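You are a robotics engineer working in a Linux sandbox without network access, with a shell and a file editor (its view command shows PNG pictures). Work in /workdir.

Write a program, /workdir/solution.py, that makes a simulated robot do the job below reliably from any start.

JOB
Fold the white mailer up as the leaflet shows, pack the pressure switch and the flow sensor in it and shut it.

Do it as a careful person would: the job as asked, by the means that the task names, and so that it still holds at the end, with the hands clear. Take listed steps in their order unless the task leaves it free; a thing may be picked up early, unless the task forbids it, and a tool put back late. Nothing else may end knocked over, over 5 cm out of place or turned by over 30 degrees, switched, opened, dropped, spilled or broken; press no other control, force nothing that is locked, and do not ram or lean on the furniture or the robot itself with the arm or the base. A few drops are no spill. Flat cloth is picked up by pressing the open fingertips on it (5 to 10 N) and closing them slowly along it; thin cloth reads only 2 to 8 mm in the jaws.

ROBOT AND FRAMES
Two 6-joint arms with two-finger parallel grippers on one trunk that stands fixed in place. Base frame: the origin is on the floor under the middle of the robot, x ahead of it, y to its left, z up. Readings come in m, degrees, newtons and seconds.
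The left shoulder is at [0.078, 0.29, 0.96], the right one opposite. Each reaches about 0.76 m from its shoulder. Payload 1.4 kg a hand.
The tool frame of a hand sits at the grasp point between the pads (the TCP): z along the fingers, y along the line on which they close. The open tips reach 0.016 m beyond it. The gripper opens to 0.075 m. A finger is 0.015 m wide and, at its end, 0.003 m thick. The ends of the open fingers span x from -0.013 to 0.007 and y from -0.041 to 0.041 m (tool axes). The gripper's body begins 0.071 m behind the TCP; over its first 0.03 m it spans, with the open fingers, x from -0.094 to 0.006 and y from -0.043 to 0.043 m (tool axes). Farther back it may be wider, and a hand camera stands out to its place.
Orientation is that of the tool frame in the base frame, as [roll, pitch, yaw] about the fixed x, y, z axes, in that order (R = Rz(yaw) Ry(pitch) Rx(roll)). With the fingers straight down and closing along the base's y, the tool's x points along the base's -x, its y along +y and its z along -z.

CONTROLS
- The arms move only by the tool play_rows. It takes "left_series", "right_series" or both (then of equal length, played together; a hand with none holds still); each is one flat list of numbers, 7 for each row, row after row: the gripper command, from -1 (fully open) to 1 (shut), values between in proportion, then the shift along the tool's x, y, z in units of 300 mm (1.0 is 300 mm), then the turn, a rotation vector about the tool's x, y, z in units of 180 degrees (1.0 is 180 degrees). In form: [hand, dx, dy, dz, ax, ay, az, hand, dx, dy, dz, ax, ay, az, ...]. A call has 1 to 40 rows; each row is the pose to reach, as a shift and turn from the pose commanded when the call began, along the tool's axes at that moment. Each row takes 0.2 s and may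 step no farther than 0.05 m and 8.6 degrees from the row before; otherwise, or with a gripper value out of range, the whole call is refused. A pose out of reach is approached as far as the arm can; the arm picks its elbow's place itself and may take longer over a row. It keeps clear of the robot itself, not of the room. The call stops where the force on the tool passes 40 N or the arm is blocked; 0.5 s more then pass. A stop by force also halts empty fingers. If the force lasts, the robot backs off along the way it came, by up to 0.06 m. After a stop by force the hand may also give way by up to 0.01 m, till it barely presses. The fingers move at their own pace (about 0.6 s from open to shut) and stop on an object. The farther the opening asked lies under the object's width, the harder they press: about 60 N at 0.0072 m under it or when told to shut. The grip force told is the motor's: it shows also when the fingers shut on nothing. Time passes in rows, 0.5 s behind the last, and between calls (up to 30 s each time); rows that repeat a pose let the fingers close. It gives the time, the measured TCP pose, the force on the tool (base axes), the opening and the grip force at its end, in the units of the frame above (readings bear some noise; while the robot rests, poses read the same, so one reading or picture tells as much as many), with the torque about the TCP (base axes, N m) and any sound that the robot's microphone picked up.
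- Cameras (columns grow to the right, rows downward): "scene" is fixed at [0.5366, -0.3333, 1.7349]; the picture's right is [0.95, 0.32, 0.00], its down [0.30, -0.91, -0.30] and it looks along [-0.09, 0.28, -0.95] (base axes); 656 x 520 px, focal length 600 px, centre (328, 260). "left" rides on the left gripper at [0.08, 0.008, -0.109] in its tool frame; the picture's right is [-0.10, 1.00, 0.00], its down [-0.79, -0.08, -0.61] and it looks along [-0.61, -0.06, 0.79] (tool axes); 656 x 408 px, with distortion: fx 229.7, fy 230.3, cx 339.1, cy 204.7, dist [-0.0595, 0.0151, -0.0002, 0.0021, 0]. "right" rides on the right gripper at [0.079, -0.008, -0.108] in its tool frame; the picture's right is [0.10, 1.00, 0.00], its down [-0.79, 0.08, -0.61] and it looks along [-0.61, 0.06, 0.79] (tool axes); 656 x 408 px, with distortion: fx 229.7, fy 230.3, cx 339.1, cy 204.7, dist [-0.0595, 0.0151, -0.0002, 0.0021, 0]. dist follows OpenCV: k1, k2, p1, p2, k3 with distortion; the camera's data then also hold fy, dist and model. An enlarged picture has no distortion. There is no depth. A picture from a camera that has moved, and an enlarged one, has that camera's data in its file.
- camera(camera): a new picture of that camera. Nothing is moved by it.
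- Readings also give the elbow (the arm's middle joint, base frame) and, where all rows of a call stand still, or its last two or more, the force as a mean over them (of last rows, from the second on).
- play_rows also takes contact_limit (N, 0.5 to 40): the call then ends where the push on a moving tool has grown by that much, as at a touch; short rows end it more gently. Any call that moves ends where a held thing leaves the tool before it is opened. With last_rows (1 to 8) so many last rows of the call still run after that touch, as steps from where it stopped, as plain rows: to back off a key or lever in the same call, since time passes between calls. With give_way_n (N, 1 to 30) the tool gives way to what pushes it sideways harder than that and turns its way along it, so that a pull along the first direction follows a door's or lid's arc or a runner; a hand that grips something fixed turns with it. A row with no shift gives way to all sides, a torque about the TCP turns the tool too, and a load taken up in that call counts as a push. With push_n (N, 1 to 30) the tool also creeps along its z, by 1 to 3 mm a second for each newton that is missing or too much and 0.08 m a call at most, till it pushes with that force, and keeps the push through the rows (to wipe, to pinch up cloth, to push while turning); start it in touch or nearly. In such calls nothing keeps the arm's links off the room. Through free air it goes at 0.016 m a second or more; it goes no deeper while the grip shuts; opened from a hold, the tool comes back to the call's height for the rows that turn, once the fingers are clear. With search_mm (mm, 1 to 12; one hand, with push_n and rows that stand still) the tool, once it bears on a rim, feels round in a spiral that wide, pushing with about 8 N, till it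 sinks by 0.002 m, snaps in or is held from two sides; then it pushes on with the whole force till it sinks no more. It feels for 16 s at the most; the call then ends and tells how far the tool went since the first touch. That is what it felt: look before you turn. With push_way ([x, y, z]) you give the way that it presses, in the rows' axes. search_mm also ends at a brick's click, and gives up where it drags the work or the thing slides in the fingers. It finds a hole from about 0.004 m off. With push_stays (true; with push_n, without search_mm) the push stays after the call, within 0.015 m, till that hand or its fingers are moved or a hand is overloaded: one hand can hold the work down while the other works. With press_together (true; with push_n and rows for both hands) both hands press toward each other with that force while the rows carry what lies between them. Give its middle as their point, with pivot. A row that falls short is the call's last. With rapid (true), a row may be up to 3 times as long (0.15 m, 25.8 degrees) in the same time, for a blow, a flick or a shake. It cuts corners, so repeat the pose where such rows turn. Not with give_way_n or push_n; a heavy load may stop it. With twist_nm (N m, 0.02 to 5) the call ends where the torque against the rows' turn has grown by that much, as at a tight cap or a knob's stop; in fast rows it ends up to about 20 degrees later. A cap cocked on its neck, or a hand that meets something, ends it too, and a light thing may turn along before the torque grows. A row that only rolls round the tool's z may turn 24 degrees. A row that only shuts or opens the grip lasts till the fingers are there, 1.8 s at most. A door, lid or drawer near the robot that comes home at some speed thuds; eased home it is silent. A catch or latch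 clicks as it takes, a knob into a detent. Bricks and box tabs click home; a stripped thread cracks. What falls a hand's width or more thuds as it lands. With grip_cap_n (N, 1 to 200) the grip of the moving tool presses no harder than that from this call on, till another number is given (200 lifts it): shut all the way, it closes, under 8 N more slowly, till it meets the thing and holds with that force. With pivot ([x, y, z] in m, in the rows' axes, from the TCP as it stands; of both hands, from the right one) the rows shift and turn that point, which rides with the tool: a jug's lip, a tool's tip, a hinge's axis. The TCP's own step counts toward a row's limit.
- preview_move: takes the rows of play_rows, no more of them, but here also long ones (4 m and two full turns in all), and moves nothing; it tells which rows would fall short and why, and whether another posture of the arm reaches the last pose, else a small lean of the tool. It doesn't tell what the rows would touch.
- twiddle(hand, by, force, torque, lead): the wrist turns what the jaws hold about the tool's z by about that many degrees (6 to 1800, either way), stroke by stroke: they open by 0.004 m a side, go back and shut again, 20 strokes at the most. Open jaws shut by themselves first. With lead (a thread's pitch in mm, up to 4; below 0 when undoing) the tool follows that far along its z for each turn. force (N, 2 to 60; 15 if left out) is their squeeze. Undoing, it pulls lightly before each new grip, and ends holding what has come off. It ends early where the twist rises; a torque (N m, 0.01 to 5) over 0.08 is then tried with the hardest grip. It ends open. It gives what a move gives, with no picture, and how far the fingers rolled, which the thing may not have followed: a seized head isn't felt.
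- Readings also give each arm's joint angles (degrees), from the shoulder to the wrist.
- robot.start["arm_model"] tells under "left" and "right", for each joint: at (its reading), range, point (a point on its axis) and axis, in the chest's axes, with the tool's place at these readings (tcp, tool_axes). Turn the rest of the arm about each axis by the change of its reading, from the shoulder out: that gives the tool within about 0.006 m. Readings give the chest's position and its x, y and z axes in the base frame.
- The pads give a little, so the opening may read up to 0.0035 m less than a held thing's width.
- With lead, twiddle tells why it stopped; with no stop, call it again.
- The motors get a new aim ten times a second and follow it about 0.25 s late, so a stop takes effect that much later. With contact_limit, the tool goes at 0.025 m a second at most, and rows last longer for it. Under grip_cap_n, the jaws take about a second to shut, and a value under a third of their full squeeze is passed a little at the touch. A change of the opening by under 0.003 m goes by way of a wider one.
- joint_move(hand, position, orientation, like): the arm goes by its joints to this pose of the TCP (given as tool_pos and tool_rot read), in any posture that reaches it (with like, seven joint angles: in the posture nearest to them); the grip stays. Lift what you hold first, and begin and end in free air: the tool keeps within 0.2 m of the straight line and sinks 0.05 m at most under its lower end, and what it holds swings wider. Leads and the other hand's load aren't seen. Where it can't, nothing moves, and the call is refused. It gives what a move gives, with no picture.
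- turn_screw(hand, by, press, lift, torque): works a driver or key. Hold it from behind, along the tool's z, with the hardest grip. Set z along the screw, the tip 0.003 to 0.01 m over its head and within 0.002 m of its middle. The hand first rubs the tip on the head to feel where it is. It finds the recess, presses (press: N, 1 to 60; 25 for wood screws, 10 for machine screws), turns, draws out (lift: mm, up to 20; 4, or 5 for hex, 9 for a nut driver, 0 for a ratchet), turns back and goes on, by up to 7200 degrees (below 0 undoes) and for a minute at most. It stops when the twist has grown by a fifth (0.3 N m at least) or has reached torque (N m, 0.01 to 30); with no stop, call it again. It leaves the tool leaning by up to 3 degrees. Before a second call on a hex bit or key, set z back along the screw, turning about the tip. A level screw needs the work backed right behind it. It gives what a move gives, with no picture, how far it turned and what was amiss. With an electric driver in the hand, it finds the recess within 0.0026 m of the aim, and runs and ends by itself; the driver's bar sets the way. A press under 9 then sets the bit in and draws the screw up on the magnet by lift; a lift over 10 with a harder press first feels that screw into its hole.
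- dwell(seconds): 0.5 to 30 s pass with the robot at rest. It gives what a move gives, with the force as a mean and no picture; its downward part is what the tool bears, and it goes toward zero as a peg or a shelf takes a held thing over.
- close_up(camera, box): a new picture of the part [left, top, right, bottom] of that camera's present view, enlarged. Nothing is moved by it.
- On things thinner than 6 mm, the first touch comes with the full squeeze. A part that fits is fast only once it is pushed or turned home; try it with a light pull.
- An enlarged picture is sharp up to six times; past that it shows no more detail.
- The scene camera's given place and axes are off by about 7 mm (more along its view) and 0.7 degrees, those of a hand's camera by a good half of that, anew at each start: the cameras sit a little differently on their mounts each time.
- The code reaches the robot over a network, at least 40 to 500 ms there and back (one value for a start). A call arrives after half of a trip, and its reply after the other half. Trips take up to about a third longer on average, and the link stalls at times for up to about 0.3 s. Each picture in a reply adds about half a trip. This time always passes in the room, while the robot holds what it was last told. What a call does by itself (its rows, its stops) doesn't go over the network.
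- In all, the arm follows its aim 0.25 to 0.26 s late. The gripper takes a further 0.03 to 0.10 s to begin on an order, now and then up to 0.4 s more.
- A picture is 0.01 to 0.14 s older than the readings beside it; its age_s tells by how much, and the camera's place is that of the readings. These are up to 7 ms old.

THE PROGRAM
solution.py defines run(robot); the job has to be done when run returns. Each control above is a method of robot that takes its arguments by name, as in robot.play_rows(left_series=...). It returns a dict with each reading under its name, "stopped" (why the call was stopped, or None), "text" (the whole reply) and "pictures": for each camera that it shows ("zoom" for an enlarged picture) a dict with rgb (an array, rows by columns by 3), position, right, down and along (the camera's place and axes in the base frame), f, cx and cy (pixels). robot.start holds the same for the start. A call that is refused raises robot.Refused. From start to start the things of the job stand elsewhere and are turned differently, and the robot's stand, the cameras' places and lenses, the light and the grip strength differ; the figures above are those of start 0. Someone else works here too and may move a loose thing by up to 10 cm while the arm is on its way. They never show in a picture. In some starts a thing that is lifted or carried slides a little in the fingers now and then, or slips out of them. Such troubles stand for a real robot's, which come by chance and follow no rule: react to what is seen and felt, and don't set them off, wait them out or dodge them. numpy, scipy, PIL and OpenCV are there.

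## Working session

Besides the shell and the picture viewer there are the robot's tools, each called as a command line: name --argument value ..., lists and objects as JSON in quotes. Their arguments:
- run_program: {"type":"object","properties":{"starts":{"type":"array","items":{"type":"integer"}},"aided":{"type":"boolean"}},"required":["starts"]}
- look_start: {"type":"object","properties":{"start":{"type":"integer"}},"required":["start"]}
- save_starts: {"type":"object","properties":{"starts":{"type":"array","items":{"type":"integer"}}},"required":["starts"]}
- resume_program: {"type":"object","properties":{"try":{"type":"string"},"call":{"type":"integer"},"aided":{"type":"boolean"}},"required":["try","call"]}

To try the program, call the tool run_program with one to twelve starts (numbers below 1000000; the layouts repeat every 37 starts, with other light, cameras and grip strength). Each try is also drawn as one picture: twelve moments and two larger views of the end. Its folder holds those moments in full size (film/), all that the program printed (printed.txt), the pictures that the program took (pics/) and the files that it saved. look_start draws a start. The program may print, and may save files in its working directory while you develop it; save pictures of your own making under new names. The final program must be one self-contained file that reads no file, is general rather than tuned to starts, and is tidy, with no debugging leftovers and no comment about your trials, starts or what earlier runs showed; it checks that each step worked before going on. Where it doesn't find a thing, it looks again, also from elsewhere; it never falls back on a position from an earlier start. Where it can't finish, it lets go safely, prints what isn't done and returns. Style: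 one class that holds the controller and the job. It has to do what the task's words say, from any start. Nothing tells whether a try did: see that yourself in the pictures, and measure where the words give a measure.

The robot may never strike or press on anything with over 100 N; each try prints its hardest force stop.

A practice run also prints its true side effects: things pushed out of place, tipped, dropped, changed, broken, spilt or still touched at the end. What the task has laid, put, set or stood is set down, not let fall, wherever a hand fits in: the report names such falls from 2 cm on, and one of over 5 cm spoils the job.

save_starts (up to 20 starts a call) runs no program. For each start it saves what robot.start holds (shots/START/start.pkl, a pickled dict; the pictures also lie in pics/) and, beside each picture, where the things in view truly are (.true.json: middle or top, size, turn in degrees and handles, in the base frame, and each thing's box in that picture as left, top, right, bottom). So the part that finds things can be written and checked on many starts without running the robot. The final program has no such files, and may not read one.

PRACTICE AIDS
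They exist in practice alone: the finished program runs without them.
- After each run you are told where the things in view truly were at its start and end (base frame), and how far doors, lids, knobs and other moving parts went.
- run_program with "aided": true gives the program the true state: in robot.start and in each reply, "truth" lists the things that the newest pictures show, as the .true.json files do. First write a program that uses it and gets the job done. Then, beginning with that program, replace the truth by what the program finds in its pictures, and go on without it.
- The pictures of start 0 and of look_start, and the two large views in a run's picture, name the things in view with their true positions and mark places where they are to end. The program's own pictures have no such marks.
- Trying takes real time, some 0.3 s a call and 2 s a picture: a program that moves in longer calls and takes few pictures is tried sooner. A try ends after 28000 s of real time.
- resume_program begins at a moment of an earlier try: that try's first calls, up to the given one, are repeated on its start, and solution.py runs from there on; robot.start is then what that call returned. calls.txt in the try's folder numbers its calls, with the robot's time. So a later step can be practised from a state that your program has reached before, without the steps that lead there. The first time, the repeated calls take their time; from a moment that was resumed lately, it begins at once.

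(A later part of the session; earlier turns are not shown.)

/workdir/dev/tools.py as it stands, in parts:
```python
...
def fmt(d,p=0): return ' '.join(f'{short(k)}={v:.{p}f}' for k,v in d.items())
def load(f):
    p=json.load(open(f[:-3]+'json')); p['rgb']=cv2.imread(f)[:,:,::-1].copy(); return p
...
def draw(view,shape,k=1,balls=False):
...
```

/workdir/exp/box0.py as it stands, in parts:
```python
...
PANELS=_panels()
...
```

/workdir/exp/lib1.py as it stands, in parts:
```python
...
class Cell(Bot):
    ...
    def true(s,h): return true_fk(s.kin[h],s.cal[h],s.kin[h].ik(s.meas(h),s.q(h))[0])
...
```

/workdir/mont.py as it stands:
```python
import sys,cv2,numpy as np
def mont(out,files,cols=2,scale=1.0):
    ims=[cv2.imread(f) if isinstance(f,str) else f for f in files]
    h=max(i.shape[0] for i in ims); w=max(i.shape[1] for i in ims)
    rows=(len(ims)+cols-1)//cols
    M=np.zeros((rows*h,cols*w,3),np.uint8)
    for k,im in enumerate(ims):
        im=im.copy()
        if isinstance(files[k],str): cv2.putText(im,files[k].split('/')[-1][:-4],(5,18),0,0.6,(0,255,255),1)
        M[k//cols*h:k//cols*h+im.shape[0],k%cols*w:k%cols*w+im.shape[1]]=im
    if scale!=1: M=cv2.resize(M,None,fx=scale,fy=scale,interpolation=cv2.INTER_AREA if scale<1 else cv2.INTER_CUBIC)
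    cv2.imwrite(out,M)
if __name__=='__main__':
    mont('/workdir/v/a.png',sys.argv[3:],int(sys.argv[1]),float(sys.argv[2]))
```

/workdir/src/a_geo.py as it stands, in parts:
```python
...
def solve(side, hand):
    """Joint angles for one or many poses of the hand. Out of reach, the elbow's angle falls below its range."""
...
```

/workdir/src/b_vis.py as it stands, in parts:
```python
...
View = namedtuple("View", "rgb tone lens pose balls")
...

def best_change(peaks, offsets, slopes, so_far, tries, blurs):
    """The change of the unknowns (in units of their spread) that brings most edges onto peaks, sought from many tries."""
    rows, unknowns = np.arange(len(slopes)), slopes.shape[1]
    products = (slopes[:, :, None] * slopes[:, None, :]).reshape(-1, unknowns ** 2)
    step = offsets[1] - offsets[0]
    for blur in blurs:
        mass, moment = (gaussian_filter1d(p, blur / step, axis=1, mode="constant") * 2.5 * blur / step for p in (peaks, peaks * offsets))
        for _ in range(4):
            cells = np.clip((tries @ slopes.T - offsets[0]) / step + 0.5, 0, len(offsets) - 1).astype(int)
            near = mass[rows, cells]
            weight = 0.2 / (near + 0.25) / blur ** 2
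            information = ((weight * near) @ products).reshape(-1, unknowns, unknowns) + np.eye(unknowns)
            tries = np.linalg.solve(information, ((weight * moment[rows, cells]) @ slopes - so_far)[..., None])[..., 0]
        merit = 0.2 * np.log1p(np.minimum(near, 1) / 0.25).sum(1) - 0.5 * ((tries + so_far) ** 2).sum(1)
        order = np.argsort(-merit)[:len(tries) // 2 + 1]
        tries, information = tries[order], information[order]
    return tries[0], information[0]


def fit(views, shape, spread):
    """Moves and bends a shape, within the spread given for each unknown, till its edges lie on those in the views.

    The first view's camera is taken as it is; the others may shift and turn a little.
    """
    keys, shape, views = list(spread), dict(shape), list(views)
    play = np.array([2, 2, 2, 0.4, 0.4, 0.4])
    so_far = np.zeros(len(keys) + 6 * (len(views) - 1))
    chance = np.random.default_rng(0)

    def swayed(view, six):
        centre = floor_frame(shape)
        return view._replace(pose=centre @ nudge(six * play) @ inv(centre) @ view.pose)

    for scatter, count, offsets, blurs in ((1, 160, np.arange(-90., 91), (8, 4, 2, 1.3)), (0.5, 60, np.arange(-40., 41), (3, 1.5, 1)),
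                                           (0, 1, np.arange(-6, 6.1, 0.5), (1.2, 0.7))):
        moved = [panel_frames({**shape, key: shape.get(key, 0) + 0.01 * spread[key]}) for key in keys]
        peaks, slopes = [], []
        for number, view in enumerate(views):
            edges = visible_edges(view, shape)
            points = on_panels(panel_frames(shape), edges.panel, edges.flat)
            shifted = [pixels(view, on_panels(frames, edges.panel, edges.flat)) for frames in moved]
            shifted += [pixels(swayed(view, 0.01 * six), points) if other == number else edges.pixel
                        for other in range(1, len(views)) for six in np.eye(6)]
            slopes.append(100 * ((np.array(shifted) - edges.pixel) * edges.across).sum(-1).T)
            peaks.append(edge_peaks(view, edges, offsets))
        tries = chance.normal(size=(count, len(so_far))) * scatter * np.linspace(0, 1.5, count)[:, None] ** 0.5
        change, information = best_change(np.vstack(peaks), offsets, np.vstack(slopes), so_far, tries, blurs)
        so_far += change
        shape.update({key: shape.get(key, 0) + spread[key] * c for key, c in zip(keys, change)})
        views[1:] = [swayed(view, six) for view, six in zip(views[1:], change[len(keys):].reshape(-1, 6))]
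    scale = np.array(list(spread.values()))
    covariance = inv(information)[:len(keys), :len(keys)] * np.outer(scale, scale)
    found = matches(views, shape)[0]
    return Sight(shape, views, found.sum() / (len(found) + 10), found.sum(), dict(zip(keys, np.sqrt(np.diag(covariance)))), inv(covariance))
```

View /workdir/v/lay.png

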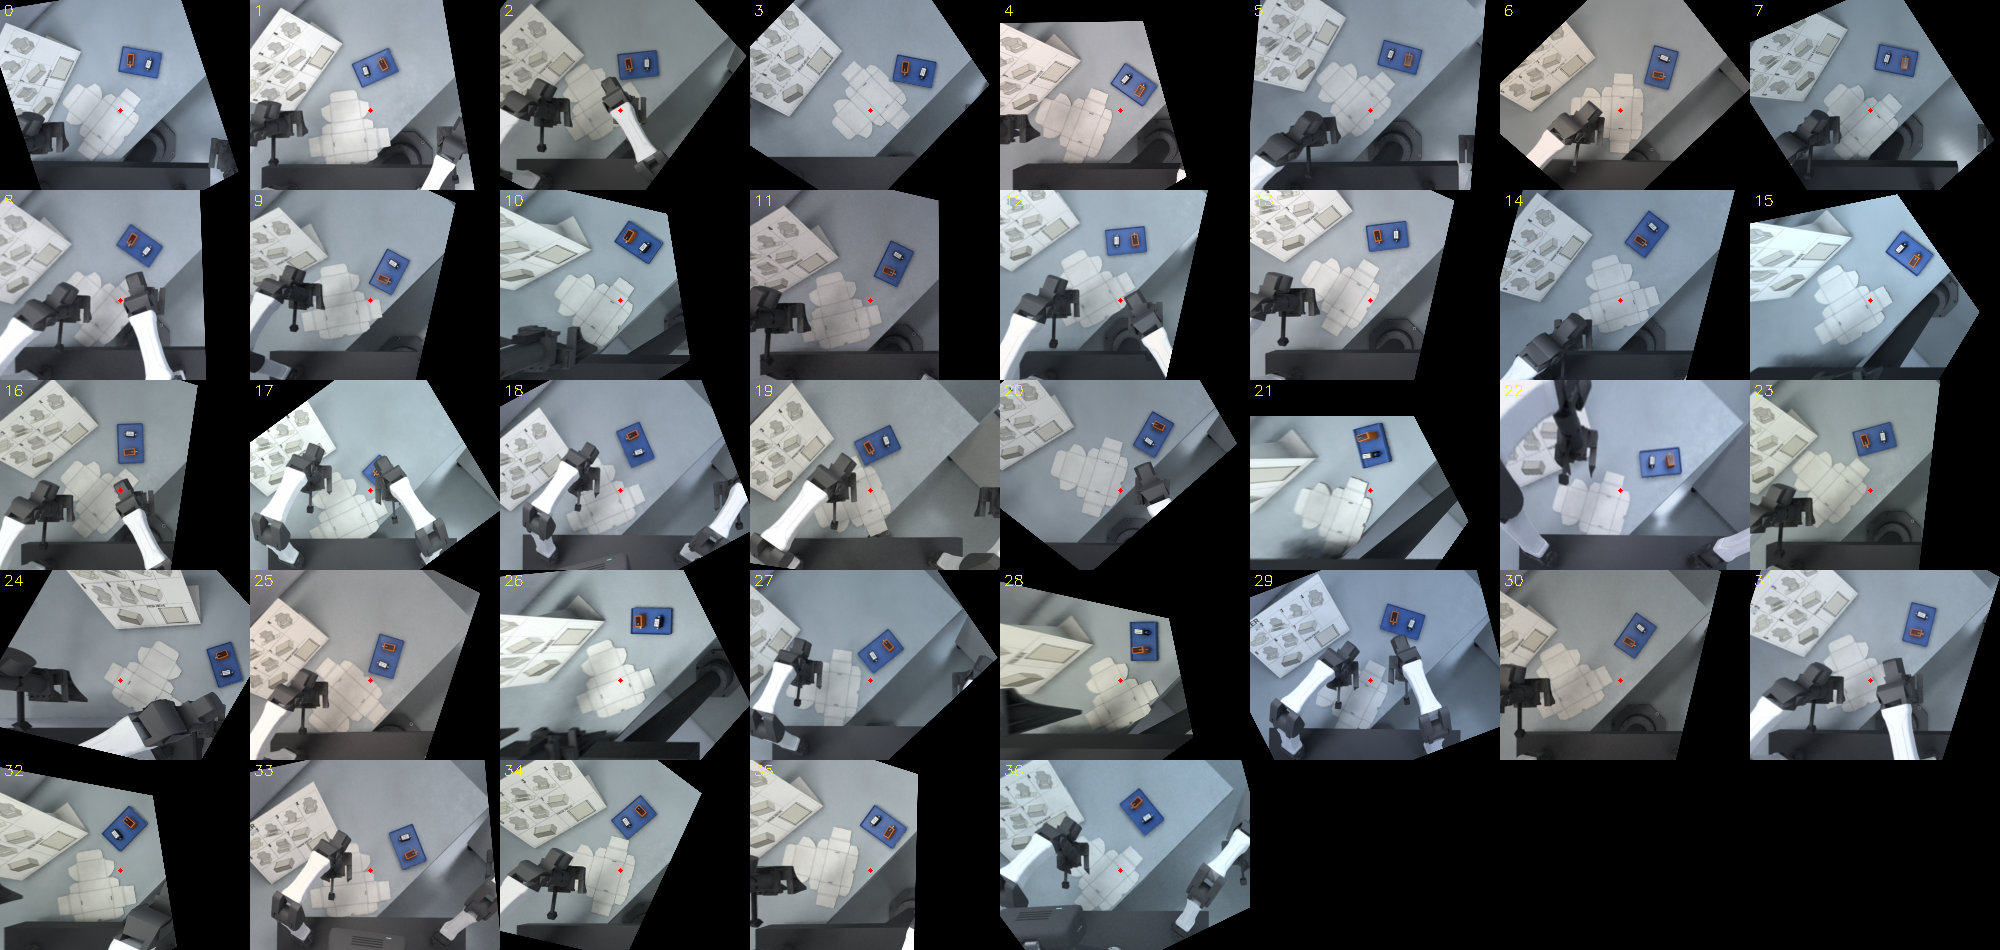

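```bash
cd /workdir; cp /tmp/views.pkl v/views.pkl; cat > t2.py <<'E'
exec(open('/workdir/dev/tools.py').read())
V=pickle.load(open('v/views.pkl','rb')); rng=np.random.default_rng(1); ims=[]
idx=[int(a) for a in sys.argv[1:]] or range(len(V))
for i in idx:
    f,c,v,a=V[i]; v=View(*v); t=time.time()
    sp=dict(x=6,y=6,yaw=3); sp.update({k:6 for k in a if k in PANELS and abs(a[k])>3})
    if c=='scene': sp.update(x=15,y=15)
    S=fit([v],a,sp)
    a2={k:a[k]+(rng.normal()*sp[k] if k in sp else 0) for k in a}; S2=fit([v],a2,sp)
    d={k:S.shape[k]-a[k] for k in sp if k in PLACE or abs(S.shape[k]-a[k])>5}
    d2={k:S.shape[k]-S2.shape[k] for k in sp if abs(S.shape[k]-S2.shape[k])>max(1.5,3*S.doubt[k])}
    print(i,f[5:8],c[0],f'{S.agreement:.2f} {S.count:.0f}|{S2.count:.0f}',fmt(d),'|',fmt(d2),f'{(time.time()-t)/2:.2f}s')
    ims.append(draw(v,S.shape,1))
mont('v/a.png',ims[:9],3)
E
python3 t2.py
```

```text
0 038 l 0.68 105|105 x=-6 y=-1 yaw=0 |  0.03s
1 038 l 0.60 22|21 x=-3 y=5 yaw=0 |  0.02s
2 038 l 0.38 17|19 x=2 y=-2 yaw=-1 | front=-4 0.02s
3 038 l 0.43 15|16 x=-2 y=1 yaw=0 |  0.02s
4 038 l 0.60 54|54 x=-6 y=1 yaw=1 |  0.02s
5 038 s 0.62 123|129 x=6 y=5 yaw=1 | front=-4 feR=9 0.03s
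6 039 l 0.89 235|235 x=1 y=2 yaw=0 |  0.04s
7 039 s 0.76 294|283 x=8 y=5 yaw=0 |  0.04s
8 039 l 0.81 249|252 x=3 y=7 yaw=1 |  0.04s
9 039 l 0.83 227|139 x=3 y=-0 yaw=0 | y=-12 yaw=4 0.03s
10 039 s 0.79 304|297 x=6 y=4 yaw=0 |  0.05s
11 039 s 0.83 453|460 x=4 y=5 yaw=-0 |  0.06s
12 043 s 0.87 326|293 x=4 y=6 yaw=0 | back=-5 0.05s
13 043 r 0.69 187|176 x=-3 y=-2 yaw=-0 back=-5 feL=5 | back=-13 0.04s
14 043 s 0.84 296|295 x=5 y=7 yaw=-0 |  0.05s
15 046 r 0.40 113|85 x=-6 y=4 yaw=-4 | x=-11 y=3 yaw=-8 front=5 back=-6 beR=-4 0.04s
16 046 r 0.85 318|318 x=-1 y=2 yaw=0 |  0.06s
17 046 r 0.80 224|219 x=-2 y=1 yaw=1 | topL=-16 0.04s
18 046 r 0.86 355|357 x=-1 y=2 yaw=0 |  0.06s
19 046 s 0.62 84|73 x=6 y=3 yaw=0 | back=6 beR=7 lid=-3 0.04s
20 047 r 0.36 93|100 x=-2 y=-4 yaw=-1 lid=5 | x=-11 front=9 beR=6 lid=-4 0.04s
21 047 r 0.82 243|246 x=-1 y=4 yaw=0 |  0.09s
22 047 r 0.74 208|207 x=-5 y=1 yaw=0 topL=-6 | x=-5 front=4 feR=7 outR=-6 0.06s
23 047 r 0.85 293|294 x=-2 y=2 yaw=0 | x=-3 front=2 outR=4 0.06s
24 047 s 0.76 113|15 x=5 y=4 yaw=0 inR=7 | x=47 y=2 yaw=5 back=3 outR=3 topR=-7 lid=-8 0.04s
25 048 r 0.86 198|198 x=-2 y=3 yaw=-0 | topL=-13 feR=-12 0.04s
26 048 r 0.86 201|196 x=0 y=0 yaw=-0 |  0.07s
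27 048 r 0.35 89|79 x=1 y=-4 yaw=-1 | x=3 yaw=2 front=-3 back=10 feR=-8 lid=10 0.05s
28 048 r 0.78 232|234 x=-2 y=1 yaw=0 |  0.06s
29 048 r 0.75 196|212 x=-3 y=0 yaw=-0 | y=2 feR=-10 outR=4 0.05s
30 048 r 0.83 305|304 x=-2 y=2 yaw=0 |  0.06s
31 048 s 0.79 91|94 x=5 y=4 yaw=0 inR=7 | y=-11 back=-3 outR=13 topR=-20 lid=5 0.04s
32 049 l 0.71 159|173 x=-2 y=1 yaw=1 front=7 outR=10 | x=-3 front=3 back=-3 lid=3 0.05s
33 049 l 0.56 67|71 x=-3 y=6 yaw=1 front=8 outR=7 | x=-2 y=9 front=-2 outR=-11 0.04s
34 049 l 0.61 77|56 x=-1 y=1 yaw=1 front=9 outR=9 inR=-6 | yaw=3 front=11 back=-6 outR=-5 lid=3 0.04s
35 049 l 0.59 71|50 x=-3 y=9 yaw=0 front=10 | y=13 front=17 back=-7 feR=8 lid=-5 0.04s
36 049 l 0.57 72|99 x=-3 y=13 yaw=-1 front=8 outR=8 | y=12 outR=-8 topR=11 lid=2 0.04s
37 051 l 0.91 214|215 x=-1 y=-3 yaw=-0 | front=-3 0.06s
38 051 l 0.91 192|198 x=0 y=-1 yaw=-0 |  0.05s
39 052 r 0.84 240|232 x=0 y=2 yaw=0 |  0.06s
40 052 s 0.81 255|239 x=5 y=4 yaw=0 feR=-5 | y=6 front=-7 outL=-11 feR=-9 beR=-5 outR=2 0.06s
41 055 s 0.77 231|187 x=1 y=4 yaw=-0 topR=6 | x=-8 yaw=2 front=8 back=-11 feR=-9 beR=-12 0.06s
42 055 s 0.80 225|226 x=2 y=4 yaw=-0 topR=6 | feR=-3 beR=-12 0.06s
43 055 s 0.79 287|221 x=5 y=4 yaw=1 beL=5 | y=-8 front=-4 feL=-7 outL=-8 outR=6 wingR=4 0.07s
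44 055 s 0.84 321|269 x=3 y=4 yaw=0 beR=-5 | x=3 y=-8 beL=-10 outL=-9 feR=-4 wingL=2 wingR=-13 0.07s
45 055 s 0.75 218|217 x=1 y=8 yaw=-0 lid=6 |  0.08s
46 058 s 0.85 322|311 x=4 y=4 yaw=0 | y=-2 beL=-14 outL=-3 topL=-13 feR=-13 outR=2 wingR=8 0.07s
47 058 s 0.85 277|259 x=4 y=4 yaw=-0 | y=4 feL=9 beL=-16 outL=4 inL=18 feR=-13 outR=-4 wingL=9 0.07s
48 058 s 0.79 122|142 x=5 y=4 yaw=0 | x=-3 y=7 back=-3 outL=6 outR=-17 lid=3 0.06s
49 058 s 0.82 232|236 x=4 y=5 yaw=0 | front=-4 outL=-9 0.07s
50 058 r 0.68 192|157 x=-4 y=-3 yaw=1 back=-6 | x=-6 front=6 back=-7 lid=7 tuck=-17 wingR=11 0.06s
51 058 s 0.81 190|190 x=9 y=5 yaw=-0 front=-6 | x=-6 front=-5 back=-6 outL=3 lid=-7 wingR=4 0.06s
52 059 r 0.84 241|189 x=0 y=-2 yaw=0 front=7 | x=2 y=-9 tuck=-15 wingR=5 0.08s
53 059 s 0.77 205|224 x=5 y=4 yaw=-0 | front=4 outR=-10 0.07s
54 061 r 0.83 228|164 x=1 y=-0 yaw=-0 | front=-15 lid=-15 wingR=7 0.07s
55 061 l 0.79 114|108 x=-2 y=-1 yaw=0 | y=3 outL=5 lid=15 wingL=10 0.07s
56 061 r 0.78 222|206 x=-1 y=2 yaw=-0 | x=-2 y=6 front=2 back=-3 outR=-6 lid=3 wingR=-6 0.17s
57 061 l 0.88 123|134 x=-1 y=-4 yaw=0 | tuck=6 wingR=21 0.06s
58 061 r 0.77 190|192 x=1 y=-2 yaw=-0 lid=-7 | x=-3 y=-3 front=-3 back=-2 outL=-4 feR=8 outR=-6 lid=-3 tuck=-7 0.06s
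59 061 s 0.78 143|185 x=5 y=4 yaw=-0 | beR=-15 0.06s
```

```bash
cd /workdir; python3 t2.py 6 13 15 16 20 24 37 43 54 >/dev/null
```

```text
(no output)
```

View /workdir/v/a.png

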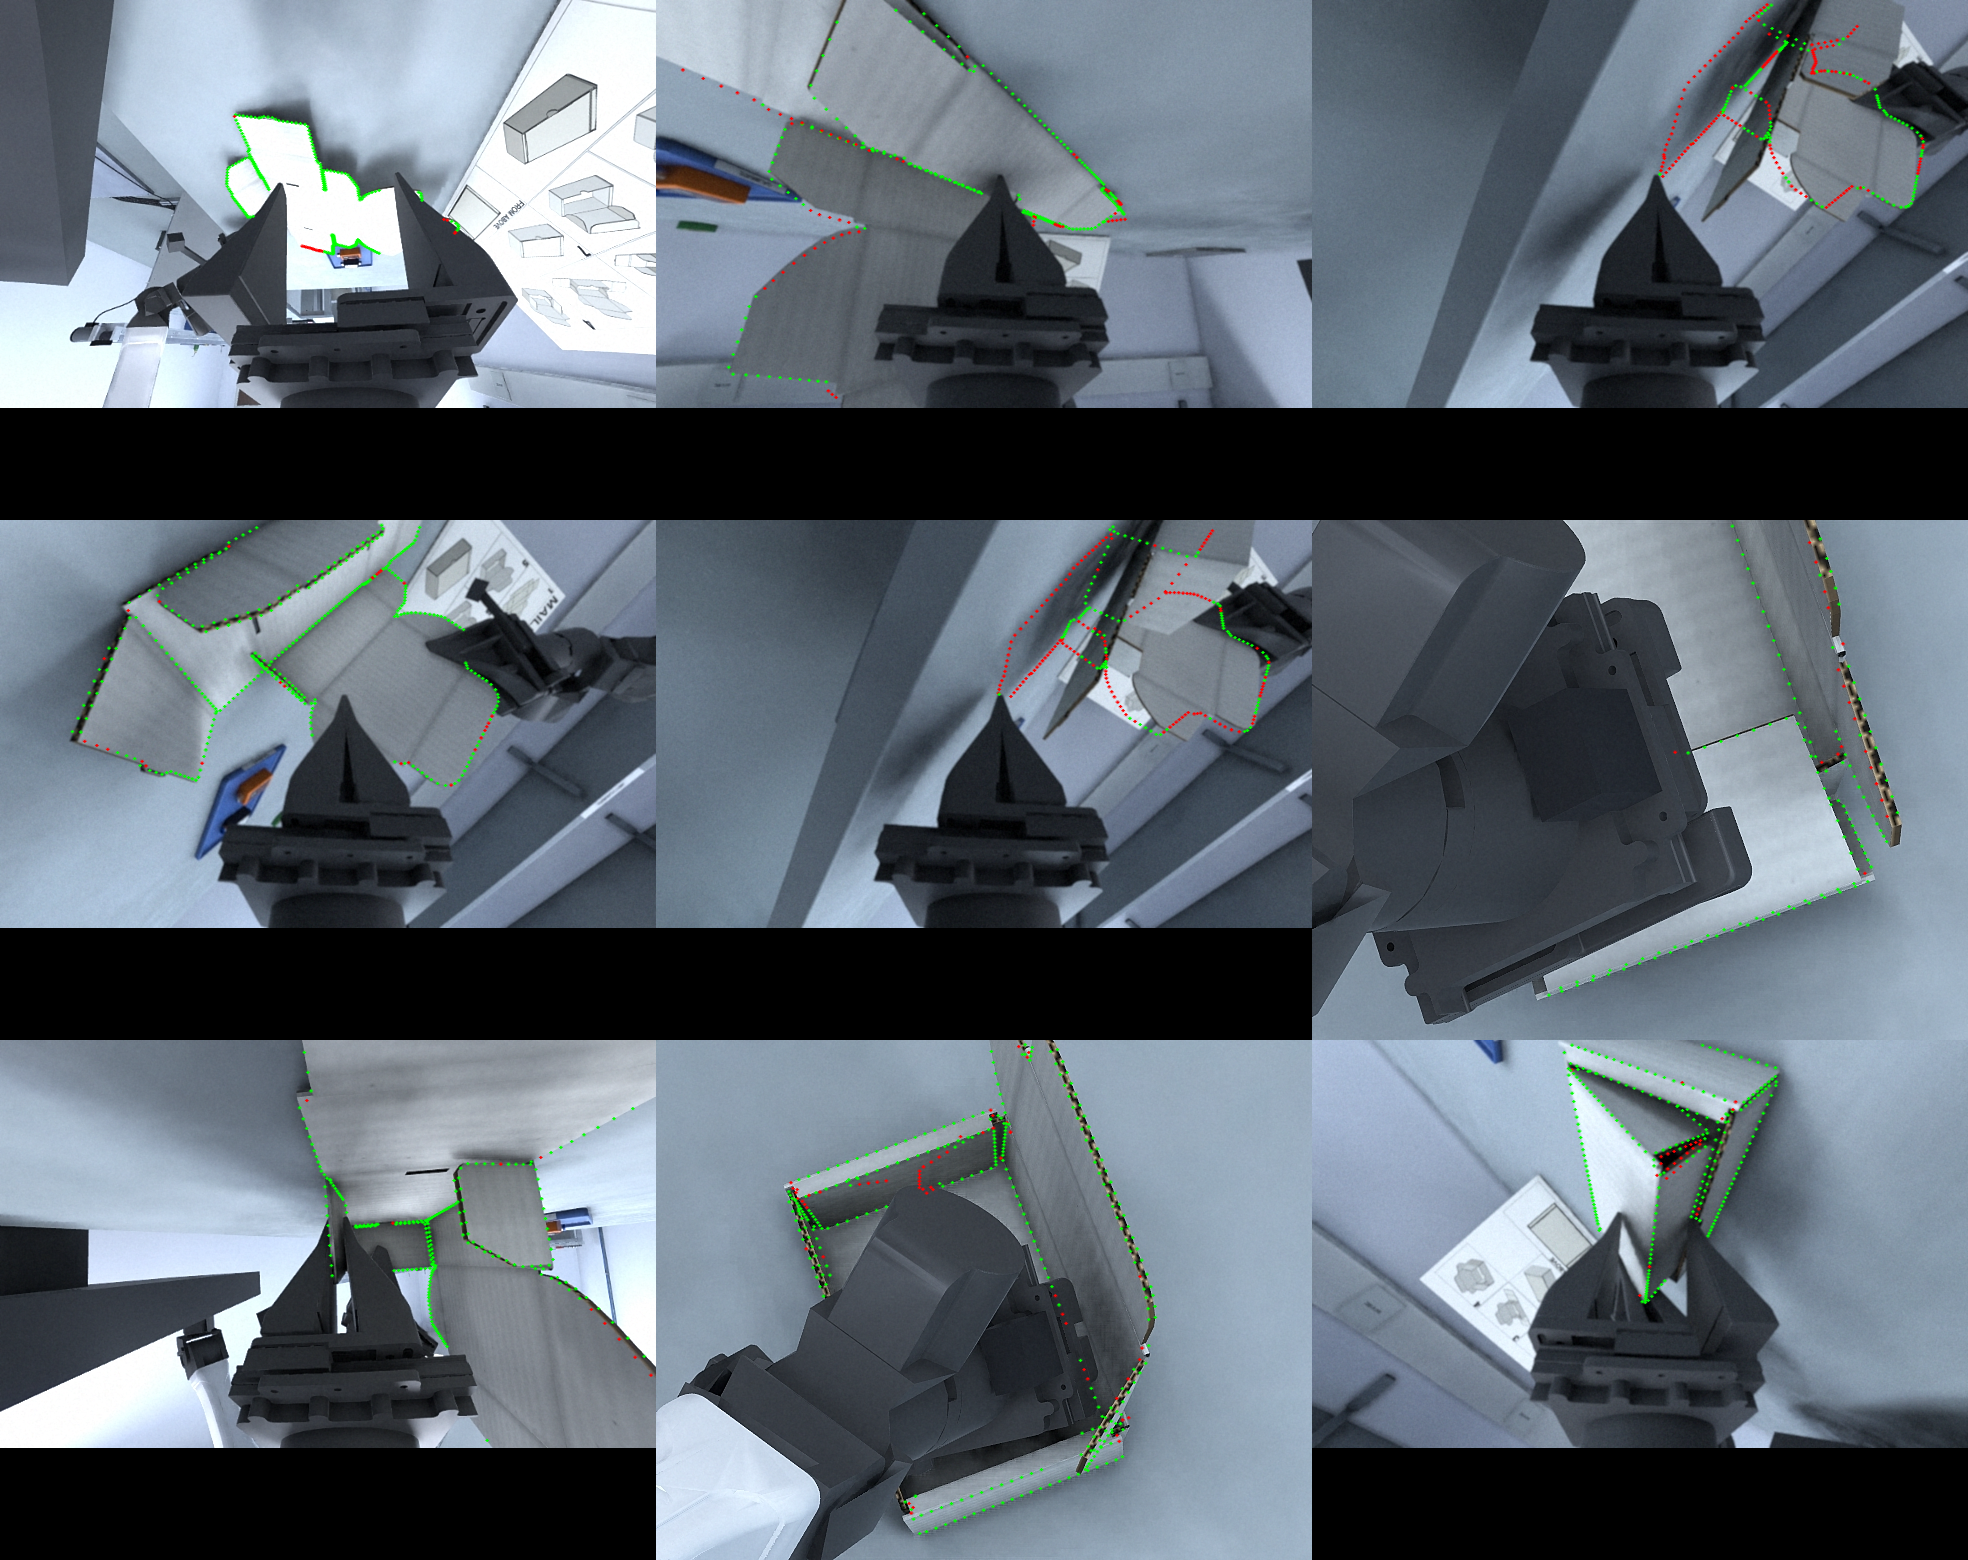

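```bash
cd /workdir; python3 - <<'E'
s=open('src/b_vis.py').read()
old=s[s.index("    for scatter, count, offsets, blurs in"):s.index("        moved = [panel_frames")]
s=s.replace(old,"    for scatter, count, offsets, blurs in SEARCH:\n")
s=s.replace("        tries = chance.normal(size=(count, len(so_far))) * scatter * np.linspace(0, 1.5, count)[:, None] ** 0.5\n",
"        varied = chance.random((count, len(so_far))) < np.linspace(0, min(8 / len(so_far), 1.5), count)[:, None]\n        tries = varied * (chance.normal(size=varied.shape) - so_far / 2) * scatter\n")
s=s.replace("def fit(views","""SEARCH = ([(1.3, 160, np.arange(-90., 91), (6, 3, 2, 1.3))] * 2 + [(1, 120, np.arange(-50., 51), (3, 1.5, 1))] * 3
          + [(0, 1, np.arange(-6, 6.1, 0.5), (1.2, 0.7))])


def fit(views""")
open('src/b_vis.py','w').write(s)
E
cat > t3.py <<'E'
exec(open('/workdir/dev/tools.py').read())
V=pickle.load(open('v/views.pkl','rb')); rng=np.random.default_rng(1); bad=0;n=0;t=time.time()
for i in range(len(V)):
    if i in (1,2,3,15,20,27,32,33,34,35,36): continue
    f,c,v,a=V[i]; v=View(*v)
    if c=='scene': a['x']+=5; a['y']+=4
    sp=dict(x=8,y=8,yaw=4); sp.update({k:6 for k in a if k in PANELS and abs(a[k])>3})
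    S=fit([v],a,sp); o=[]
    for _ in range(4):
        a2={k:a[k]+(rng.normal()*sp[k] if k in sp else 0) for k in a}; S2=fit([v],a2,sp); n+=1
        d=max(abs(S.shape[k]-S2.shape[k]) for k in('x','y','yaw'))
        if d>2.5: bad+=1; o.append(f'{d:.0f}mm/{S2.count/S.count:.2f}')
    if o: print(i,c[0],f'{S.count:.0f}',*o)
print(bad,n,(time.time()-t)/n/1.25)
E
python3 t3.py
```

```text
4 l 54 6mm/0.98 7mm/0.97 6mm/0.82
8 l 253 5mm/1.02 9mm/1.04 9mm/0.84 7mm/0.81
9 l 224 3mm/1.02 9mm/1.05
14 s 296 5mm/0.82 5mm/1.01 8mm/0.88
22 r 218 5mm/0.87
23 r 293 3mm/1.01
24 s 112 5mm/0.92
29 r 198 4mm/1.02
31 s 90 7mm/0.96 7mm/0.99 3mm/1.09 4mm/0.98
40 s 256 5mm/0.99
42 s 242 5mm/1.01
43 s 278 8mm/0.85
45 s 208 3mm/1.09
46 s 322 5mm/0.83 3mm/0.94 3mm/0.88
47 s 277 8mm/0.91 3mm/1.04
48 s 121 17mm/1.12 3mm/1.26 3mm/1.15
49 s 236 3mm/1.02 3mm/1.02 4mm/0.78
50 r 190 11mm/0.62 9mm/0.91
51 s 193 9mm/0.91
52 r 243 4mm/0.99 16mm/0.77 5mm/0.93
53 s 205 3mm/0.94 6mm/1.01
54 r 230 16mm/0.72 3mm/1.00
55 l 110 3mm/0.92 3mm/0.99
56 r 223 6mm/0.92 9mm/1.01
58 r 183 8mm/0.95
59 s 142 3mm/1.20
51 196 0.11761565013807647
```

```bash
cd /workdir; python3 - <<'E'
s=open('src/b_vis.py').read()
a=s.index("def best_change"); b=s.index("def fit(views")
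s=s[:a]+'''def best_change(peaks, offsets, slopes, so_far, tries, blurs, creases):
    """The unknowns (in units of their spread) that bring most edges onto peaks, sought from many tries."""
    rows, unknowns = np.arange(len(slopes)), slopes.shape[1]
    products = (slopes[:, :, None] * slopes[:, None, :]).reshape(-1, unknowns ** 2)
    step, shifted, scan = offsets[1] - offsets[0], slopes @ so_far, np.linspace(-2.5, 2.5, 21)

    def cells(at):
        return np.clip((at - offsets[0]) / step + 0.5, 0, len(offsets) - 1).astype(int)

    for blur in blurs:
        mass, moment = (gaussian_filter1d(p, blur / step, axis=1, mode="constant") * 2.5 * blur / step for p in (peaks, peaks * offsets))
        gain = 0.2 * np.log1p(np.minimum(mass, 1) / 0.25)
        for crease in creases:
            own = np.flatnonzero(np.abs(slopes[:, crease]) > 0.3)
            moves = scan * blur / blurs[0]
            at = (tries @ slopes[own].T - shifted[own])[:, None] + np.outer(moves, slopes[own, crease])
            tries[:, crease] += moves[(gain[own, cells(at)].sum(-1) - 0.5 * (tries[:, crease, None] + moves) ** 2).argmax(1)]
        for _ in range(4):
            at = cells(tries @ slopes.T - shifted)
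            near = mass[rows, at]
            weight = 0.2 / (near + 0.25) / blur ** 2
            information = ((weight * near) @ products).reshape(-1, unknowns, unknowns) + np.eye(unknowns)
            tries = np.linalg.solve(information, ((weight * (moment[rows, at] + near * shifted)) @ slopes)[..., None])[..., 0]
        merit = gain[rows, cells(tries @ slopes.T - shifted)].sum(1) - 0.5 * (tries ** 2).sum(1)
        order = np.argsort(-merit)[:len(tries) // 2 + 1]
        tries, information = np.vstack([tries[order], so_far]), information[order]
    return tries[0], information[0]


'''+s[b:]
s=s.replace("    for scatter, count, offsets, blurs in SEARCH:\n","""    for count, offsets, blurs in ((200, np.arange(-110., 111), (6, 3, 1.5)), (300, np.arange(-90., 91), (3, 2, 1.4, 1)),
                                  (0, np.arange(-6, 6.1, 0.5), (1.2, 0.7))):
""")
a=s.index("        varied = chance"); b=s.index("        shape.update({key")
s=s[:a]+'''        tries = np.vstack([so_far, is_place * (0.7 * so_far + chance.normal(size=(count, len(so_far))) * chance.uniform(0.3, 1.3, (count, 1)))])
        creases = [keys.index(name) for name in NAMES if name in keys and count]
        best, information = best_change(np.vstack(peaks), offsets, np.vstack(slopes), so_far, tries, blurs, creases)
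        change, so_far = best - so_far, best
'''+s[b:]
s=s.replace("    chance = np.random.default_rng(0)\n","    is_place = np.pad([key in PLACE for key in keys], (0, len(so_far) - len(keys)))\n    chance = np.random.default_rng(0)\n")
open('src/b_vis.py','w').write(s)
E
python3 t3.py
```

```text
0 l 105 4mm/0.93
4 l 54 7mm/0.99 3mm/0.84 7mm/0.83
8 l 253 9mm/1.03 11mm/1.06 8mm/0.84
9 l 228 3mm/0.98 7mm/1.03
14 s 300 5mm/1.00 9mm/0.84
22 r 219 3mm/1.02
23 r 291 3mm/0.99
24 s 114 9mm/0.57 17mm/0.53
31 s 91 7mm/1.10 6mm/0.99 5mm/1.21 4mm/0.96
39 r 241 3mm/0.88
41 s 229 4mm/1.00 5mm/1.00
42 s 227 3mm/1.00 3mm/1.05 3mm/1.00
43 s 277 4mm/0.99
44 s 314 4mm/0.94 4mm/0.98
46 s 319 4mm/0.91 3mm/0.94 6mm/0.86
47 s 274 3mm/1.00 3mm/1.00 16mm/0.93 4mm/0.97
48 s 122 17mm/1.00 3mm/1.26 15mm/0.85 4mm/0.96
49 s 240 3mm/0.98 3mm/0.98 4mm/0.91
50 r 180 6mm/1.00 7mm/0.98 11mm/0.65 11mm/0.76
51 s 195 8mm/0.85
52 r 244 4mm/0.99 5mm/0.92 3mm/0.93
53 s 194 3mm/1.00 3mm/1.07 3mm/0.92
54 r 228 16mm/0.75
55 l 121 4mm/0.85
56 r 221 6mm/0.94 10mm/1.10
58 r 212 3mm/0.85 3mm/0.89 7mm/1.02
60 196 0.11131185414839764
```

```bash
cd /workdir; cat > t3.py <<'E'
exec(open('/workdir/dev/tools.py').read())
V=pickle.load(open('v/views.pkl','rb')); rng=np.random.default_rng(1); bad=0;n=0;t=time.time(); ims=[]
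for i in range(len(V)):
    if i in (1,2,3,4,15,20,27,32,33,34,35,36,24,31,48): continue
    f,c,v,a=V[i]; v=View(*v)
    if c=='scene': a['x']+=5; a['y']+=4
    sp=dict(x=8,y=8,yaw=4); sp.update({k:6 for k in a if k in PANELS and abs(a[k])>3})
    for s in HANDS:
        if a.get(('inner',s),0)>70:
            sp.update({('outer',s):1.5,'front':3,'back':3,('top',s):3}); [sp.pop((k,s)) for k in('front ear','back ear','inner')]
    S=fit([v],a,sp); o=[]
    for _ in range(4):
        a2={k:a[k]+(rng.normal()*sp[k] if k in sp else 0) for k in a}; S2=fit([v],a2,sp); n+=1
        d=max(abs(S.shape[k]-S2.shape[k]) for k in('x','y','yaw'))
        if d>3:
            bad+=1; o.append(f'{d:.0f}mm/{S2.count/S.count:.2f}')
            if len(o)==1: ims+=[draw(v,S.shape),draw(v,S2.shape)]
    if o: print(i,c[0],f'{S.count:.0f}',*o)
print(bad,n,(time.time()-t)/n/1.25); mont('v/a.png',ims[4:12],4,.75)
E
python3 t3.py
```

```text
0 l 105 4mm/0.93
8 l 253 7mm/1.03 9mm/0.94 5mm/1.02
9 l 228 7mm/1.05 7mm/1.04
14 s 300 5mm/0.99 5mm/0.99
22 r 210 3mm/0.91 4mm/0.91
28 r 234 4mm/1.01
39 r 238 4mm/0.89
42 s 238 5mm/0.58
44 s 312 4mm/0.95 4mm/0.96
47 s 264 6mm/0.91 4mm/1.01
49 s 236 3mm/0.93 3mm/0.91
50 r 180 3mm/0.93 6mm/1.04
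52 r 244 4mm/0.99
53 s 192 6mm/1.08
55 l 109 5mm/0.74 4mm/0.94
56 r 221 4mm/1.02
58 r 212 8mm/0.75 5mm/0.95
28 180 0.09486316998799642
```

```bash
cd /workdir; python3 - <<'E'
import json,glob
names={}
for f in glob.glob('shots/*/pics/*.true.json'):
    for t in json.load(open(f))['things']:
        if not t['name'].startswith('white mailer '): names.setdefault(t['name'],set()).add(tuple(t.get('size',[])))
print(names)
E
for r in 043 044 045 046 048 050 051 052 057 058; do echo "== $r"; cat runs/${r}_start14/out.txt | grep -o '^[0-9]* [a-z0-9-]*:\||.*' | paste -sd' ' | sed 's/: |/:/g; s/[0-9]* \([a-z0-9-]*:\)/\1/g' | cut -c1-900; done; python3 - <<'E'
exec(open('/workdir/dev/tools.py').read())
ims=[]
for s in range(37):
    for c in ('left','right'):
        T={t['name']:t for t in json.load(open(f'shots/{s}/pics/000_{c}.true.json'))['things']}
        if 'flow sensor' in T and 'pressure switch' in T:
            b=np.array([T[k]['box'] for k in('flow sensor','pressure switch')]); c0=((b[:,:2].min(0)+b[:,2:].max(0))/2); im=cv2.imread(f'shots/{s}/pics/000_{c}.png')
            ims.append((-(b[:,2:]-b[:,:2]).prod(1).sum(),cv2.resize(cv2.getRectSubPix(im,(130,100),tuple(c0)),None,fx=3,fy=3,interpolation=2)))
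ims.sort(key=lambda a:a[0]); mont('v/a.png',[i for _,i in ims[:8]],4)
E
```

```text
{'white mailer': {(0.166, 0.103, 0.003)}, 'pressure switch': {(0.066, 0.032, 0.021)}, 'flow sensor': {(0.066, 0.028, 0.02)}, 'mailer leaflet': {(0.42, 0.193, 0.265)}}
== 043
over: pinch: carry: back=86 lid=2 snap: over: to: over: back=88 front=108 over: back=86 front=132 over: front=138 wing_l=0 over: fear_l=-9 fear_r=-9 front=142 over: back=88 fear_l=-16 fear_r=-16 front=146 back: fear_l=-5 fear_r=-5 front=85 snap:
== 044
over: wing_r=-1 down: back=86 wing_r=-5 bear: back=84 bear_r=1 lid=5 wing_r=67 bear: wing_r=116 bear: wing_r=166 out: fear: fear_r=47 front=91 wing_r=85 fear: fear_r=110 front=82 fear: fear_r=145 front=77 out: fear_r=73 out: tilt: lid=3 outer_l=3 top_l=6 in: bear_l=1 set: back=93 inner_r=13 outer_r=3 top_r=16 up: back=97 bear_r=-0 lid=4 top_r=41 up: back=89 inner_r=11 outer_l=2 top_r=82 up: back=83 inner_r=-0 outer_r=1 top_r=40 up: roll45: roll75: back=82 lid=6 wing_r=93 roll105: fear_r=74 wing_r=107 roll135: fear_r=73 front=76 lid=6 wing_r=144 roll150: back=81 lid=8 wing_r=152 roll165: lid=8 wing_r=162 roll180: back=80 wing_r=148 shut: wing_r=139 open: fear_r=56 wing_r=89 snap:
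== 045
near: fear_r=89 inner_r=16 outer_r=90 top_r=63 peek: press8: bear_r=97 inner_r=22 top_r=66 press15: inner_r=29 top_r=70 press22: inner_r=31 press30: bear_r=88 inner_r=81 outer_r=88 top_r=59 peek:
== 046
lean: back=78 lid=3 over: down: bear_r=0 bear: bear_r=50 bear: bear_r=114 bear: bear_r=142 out: bear_r=72 fear: fear_r=16 front=100 fear: fear_r=12 front=114 outer_r=-4 top_r=3 fear: fear_r=4 front=121 outer_r=-1 top_r=1 fear: fear_r=2 front=122 out: back=78 front=86 wing_l=-2 lean: back=89 lid=2 out: tilt: back=86 outer_l=3 top_l=6 in: bear_l=1 set: back=90 inner_r=13 lid=6 outer_l=2 outer_r=3 top_r=16 wing_l=-1 up: back=92 lid=7 top_r=44 up: back=80 inner_r=-0 outer_r=1 top_r=37 up: up: front=85 roll45: roll75: roll105: roll135: roll150: roll165: roll180: shut: open: bear_r=66 snap:
== 048
to: fear_r=70 in: fear_r=144 flat: fear_r=172 front=91 open: fear_r=90 front=83 look: lean: back=91 out: tilt: back=90 outer_l=3 top_l=5 in: outer_r=1 set: inner_r=8 outer_l=1 outer_r=13 top_r=9 up: back=86 bear_r=74 inner_r=11 lid=8 outer_r=26 top_r=13 up: bear_r=83 inner_r=6 outer_r=51 top_r=8 up: bear_r=87 outer_r=72 up: bear_r=89 inner_r=5 outer_r=86 top_r=7 roll45: bear_r=90 inner_r=13 outer_r=90 top_r=32 roll75: inner_r=12 top_r=66 roll105: inner_r=13 top_r=87 roll135: inner_r=41 top_r=90 roll150: front=84 inner_r=56 outer_r=89 top_r=92 roll165: inner_r=70 top_r=92 roll180: inner_r=80 top_r=85 shut: open: bear_r=84 fear_r=88 inner_r=44 lid=6 outer_r=56 top_r=54 snap:
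== 050
shut: fear_r=90 front=76 inner_r=123 top_r=55 rock-6: top_r=57 rock-12: inner_r=122 rock-18: front=78 top_r=58 rock0: rock-18: wing_l=1 rock0: front=79 rock-18: inner_r=120 rock0: look: loose: inner_r=117 top_r=53 rock12: inner_r=118 top_r=56 rock0: inner_r=120 top_r=59 rock-12: front=80 inner_r=119 top_r=61 rock0: inner_r=120 top_r=59 look:
== 051
hold: letgo: back=88 lid=1 top_l=1 over: down: wing_l=-3 bear: bear_l=50 wing_l=-1 bear: bear_l=117 bear: bear_l=145 out: bear_l=73 fear: fear_l=11 fear: fear_l=54 fear: fear_l=114 fear: fear_l=127 fear: fear_l=141 out: fear_l=71 to: in: fear_l=147 lid=-1 top_r=78 flat: fear_l=172 front=90 open: fear_l=90 look: out: tilt: in: outer_l=2 set: inner_l=7 outer_l=12 top_l=8 up: bear_l=82 outer_l=50 up: bear_l=89 inner_l=5 outer_l=86 top_l=6 roll45: bear_l=90 inner_l=13 outer_l=90 top_l=35 roll105: inner_l=11 top_l=92 roll150: inner_l=53 top_l=96 close: fear_l=89 inner_l=81 outer_l=89 top_l=85 rock0: inner_l=86 outer_l=90 top_l=80 rock-6: bear_l=94 fear_l=95 inner_l=88 top_l=78 rock-10: inner_l=90 top_l=77 left hand out of reach, approached as far as the armcan:row 1 (row1: the arm would meet the other arm; short by 0.002 m and 4.0 degrees)
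== 052
regrip: back=85 inner_l=52 top_l=96 close: bear_l=93 fear_l=96 inner_l=77 top_l=86 rock3: bear_l=89 fear_l=90 inner_l=108 top_l=70 rock7: inner_l=111 top_l=68 rock10: inner_l=112 top_l=63 rock14: inner_l=116 top_l=55 rock0: inner_l=106 top_l=74 rock-4: inner_l=104 top_l=76 rock-8: inner_l=100 top_l=heard:click rock-12: inner_l=93 top_l=87 rock0: inner_l=106 top_l=75 open: inner_l=104 inner_r=101 snap:
== 057
beside: behind: wing_r=1 wing: wing_r=52 wing: wing_r=85 wing: lid=-2 wing_r=119 wing: back=84 lid=-4 wing_r=141 flat: lid=1 wing_r=172 off: wing_r=90 snap: unpin: lid=-1 beside: over: pin: inner_l=88 inner_r=90 outer_l=89 top_l=91 top_r=90 wing_r=121 snap:
== 058
unpin: lid=2 wing_r=172 hold: lid=4 beside: top_l=91 snap: behind: wing_l=2 wing: wing_l=41 wing: wing_l=79 wing: wing_l=117 wing: wing_l=141 flat: lid=3 wing_l=172 snap: lower: back=88 lid=14 lower: lid=29 lower: lid=43 snap: off: back=89 wing_r=103 snap: above: behind: tuck=1 tuck: tuck=13 tuck: tuck: back=90 inner_l=88 lid=44 tuck=16 tuck: tuck=5 tuck: lid=49 tuck: lid=53 snap:Traceback (most recent call last):
  File "<stdin>", line 7, in <module>
KeyError: 'box'
```

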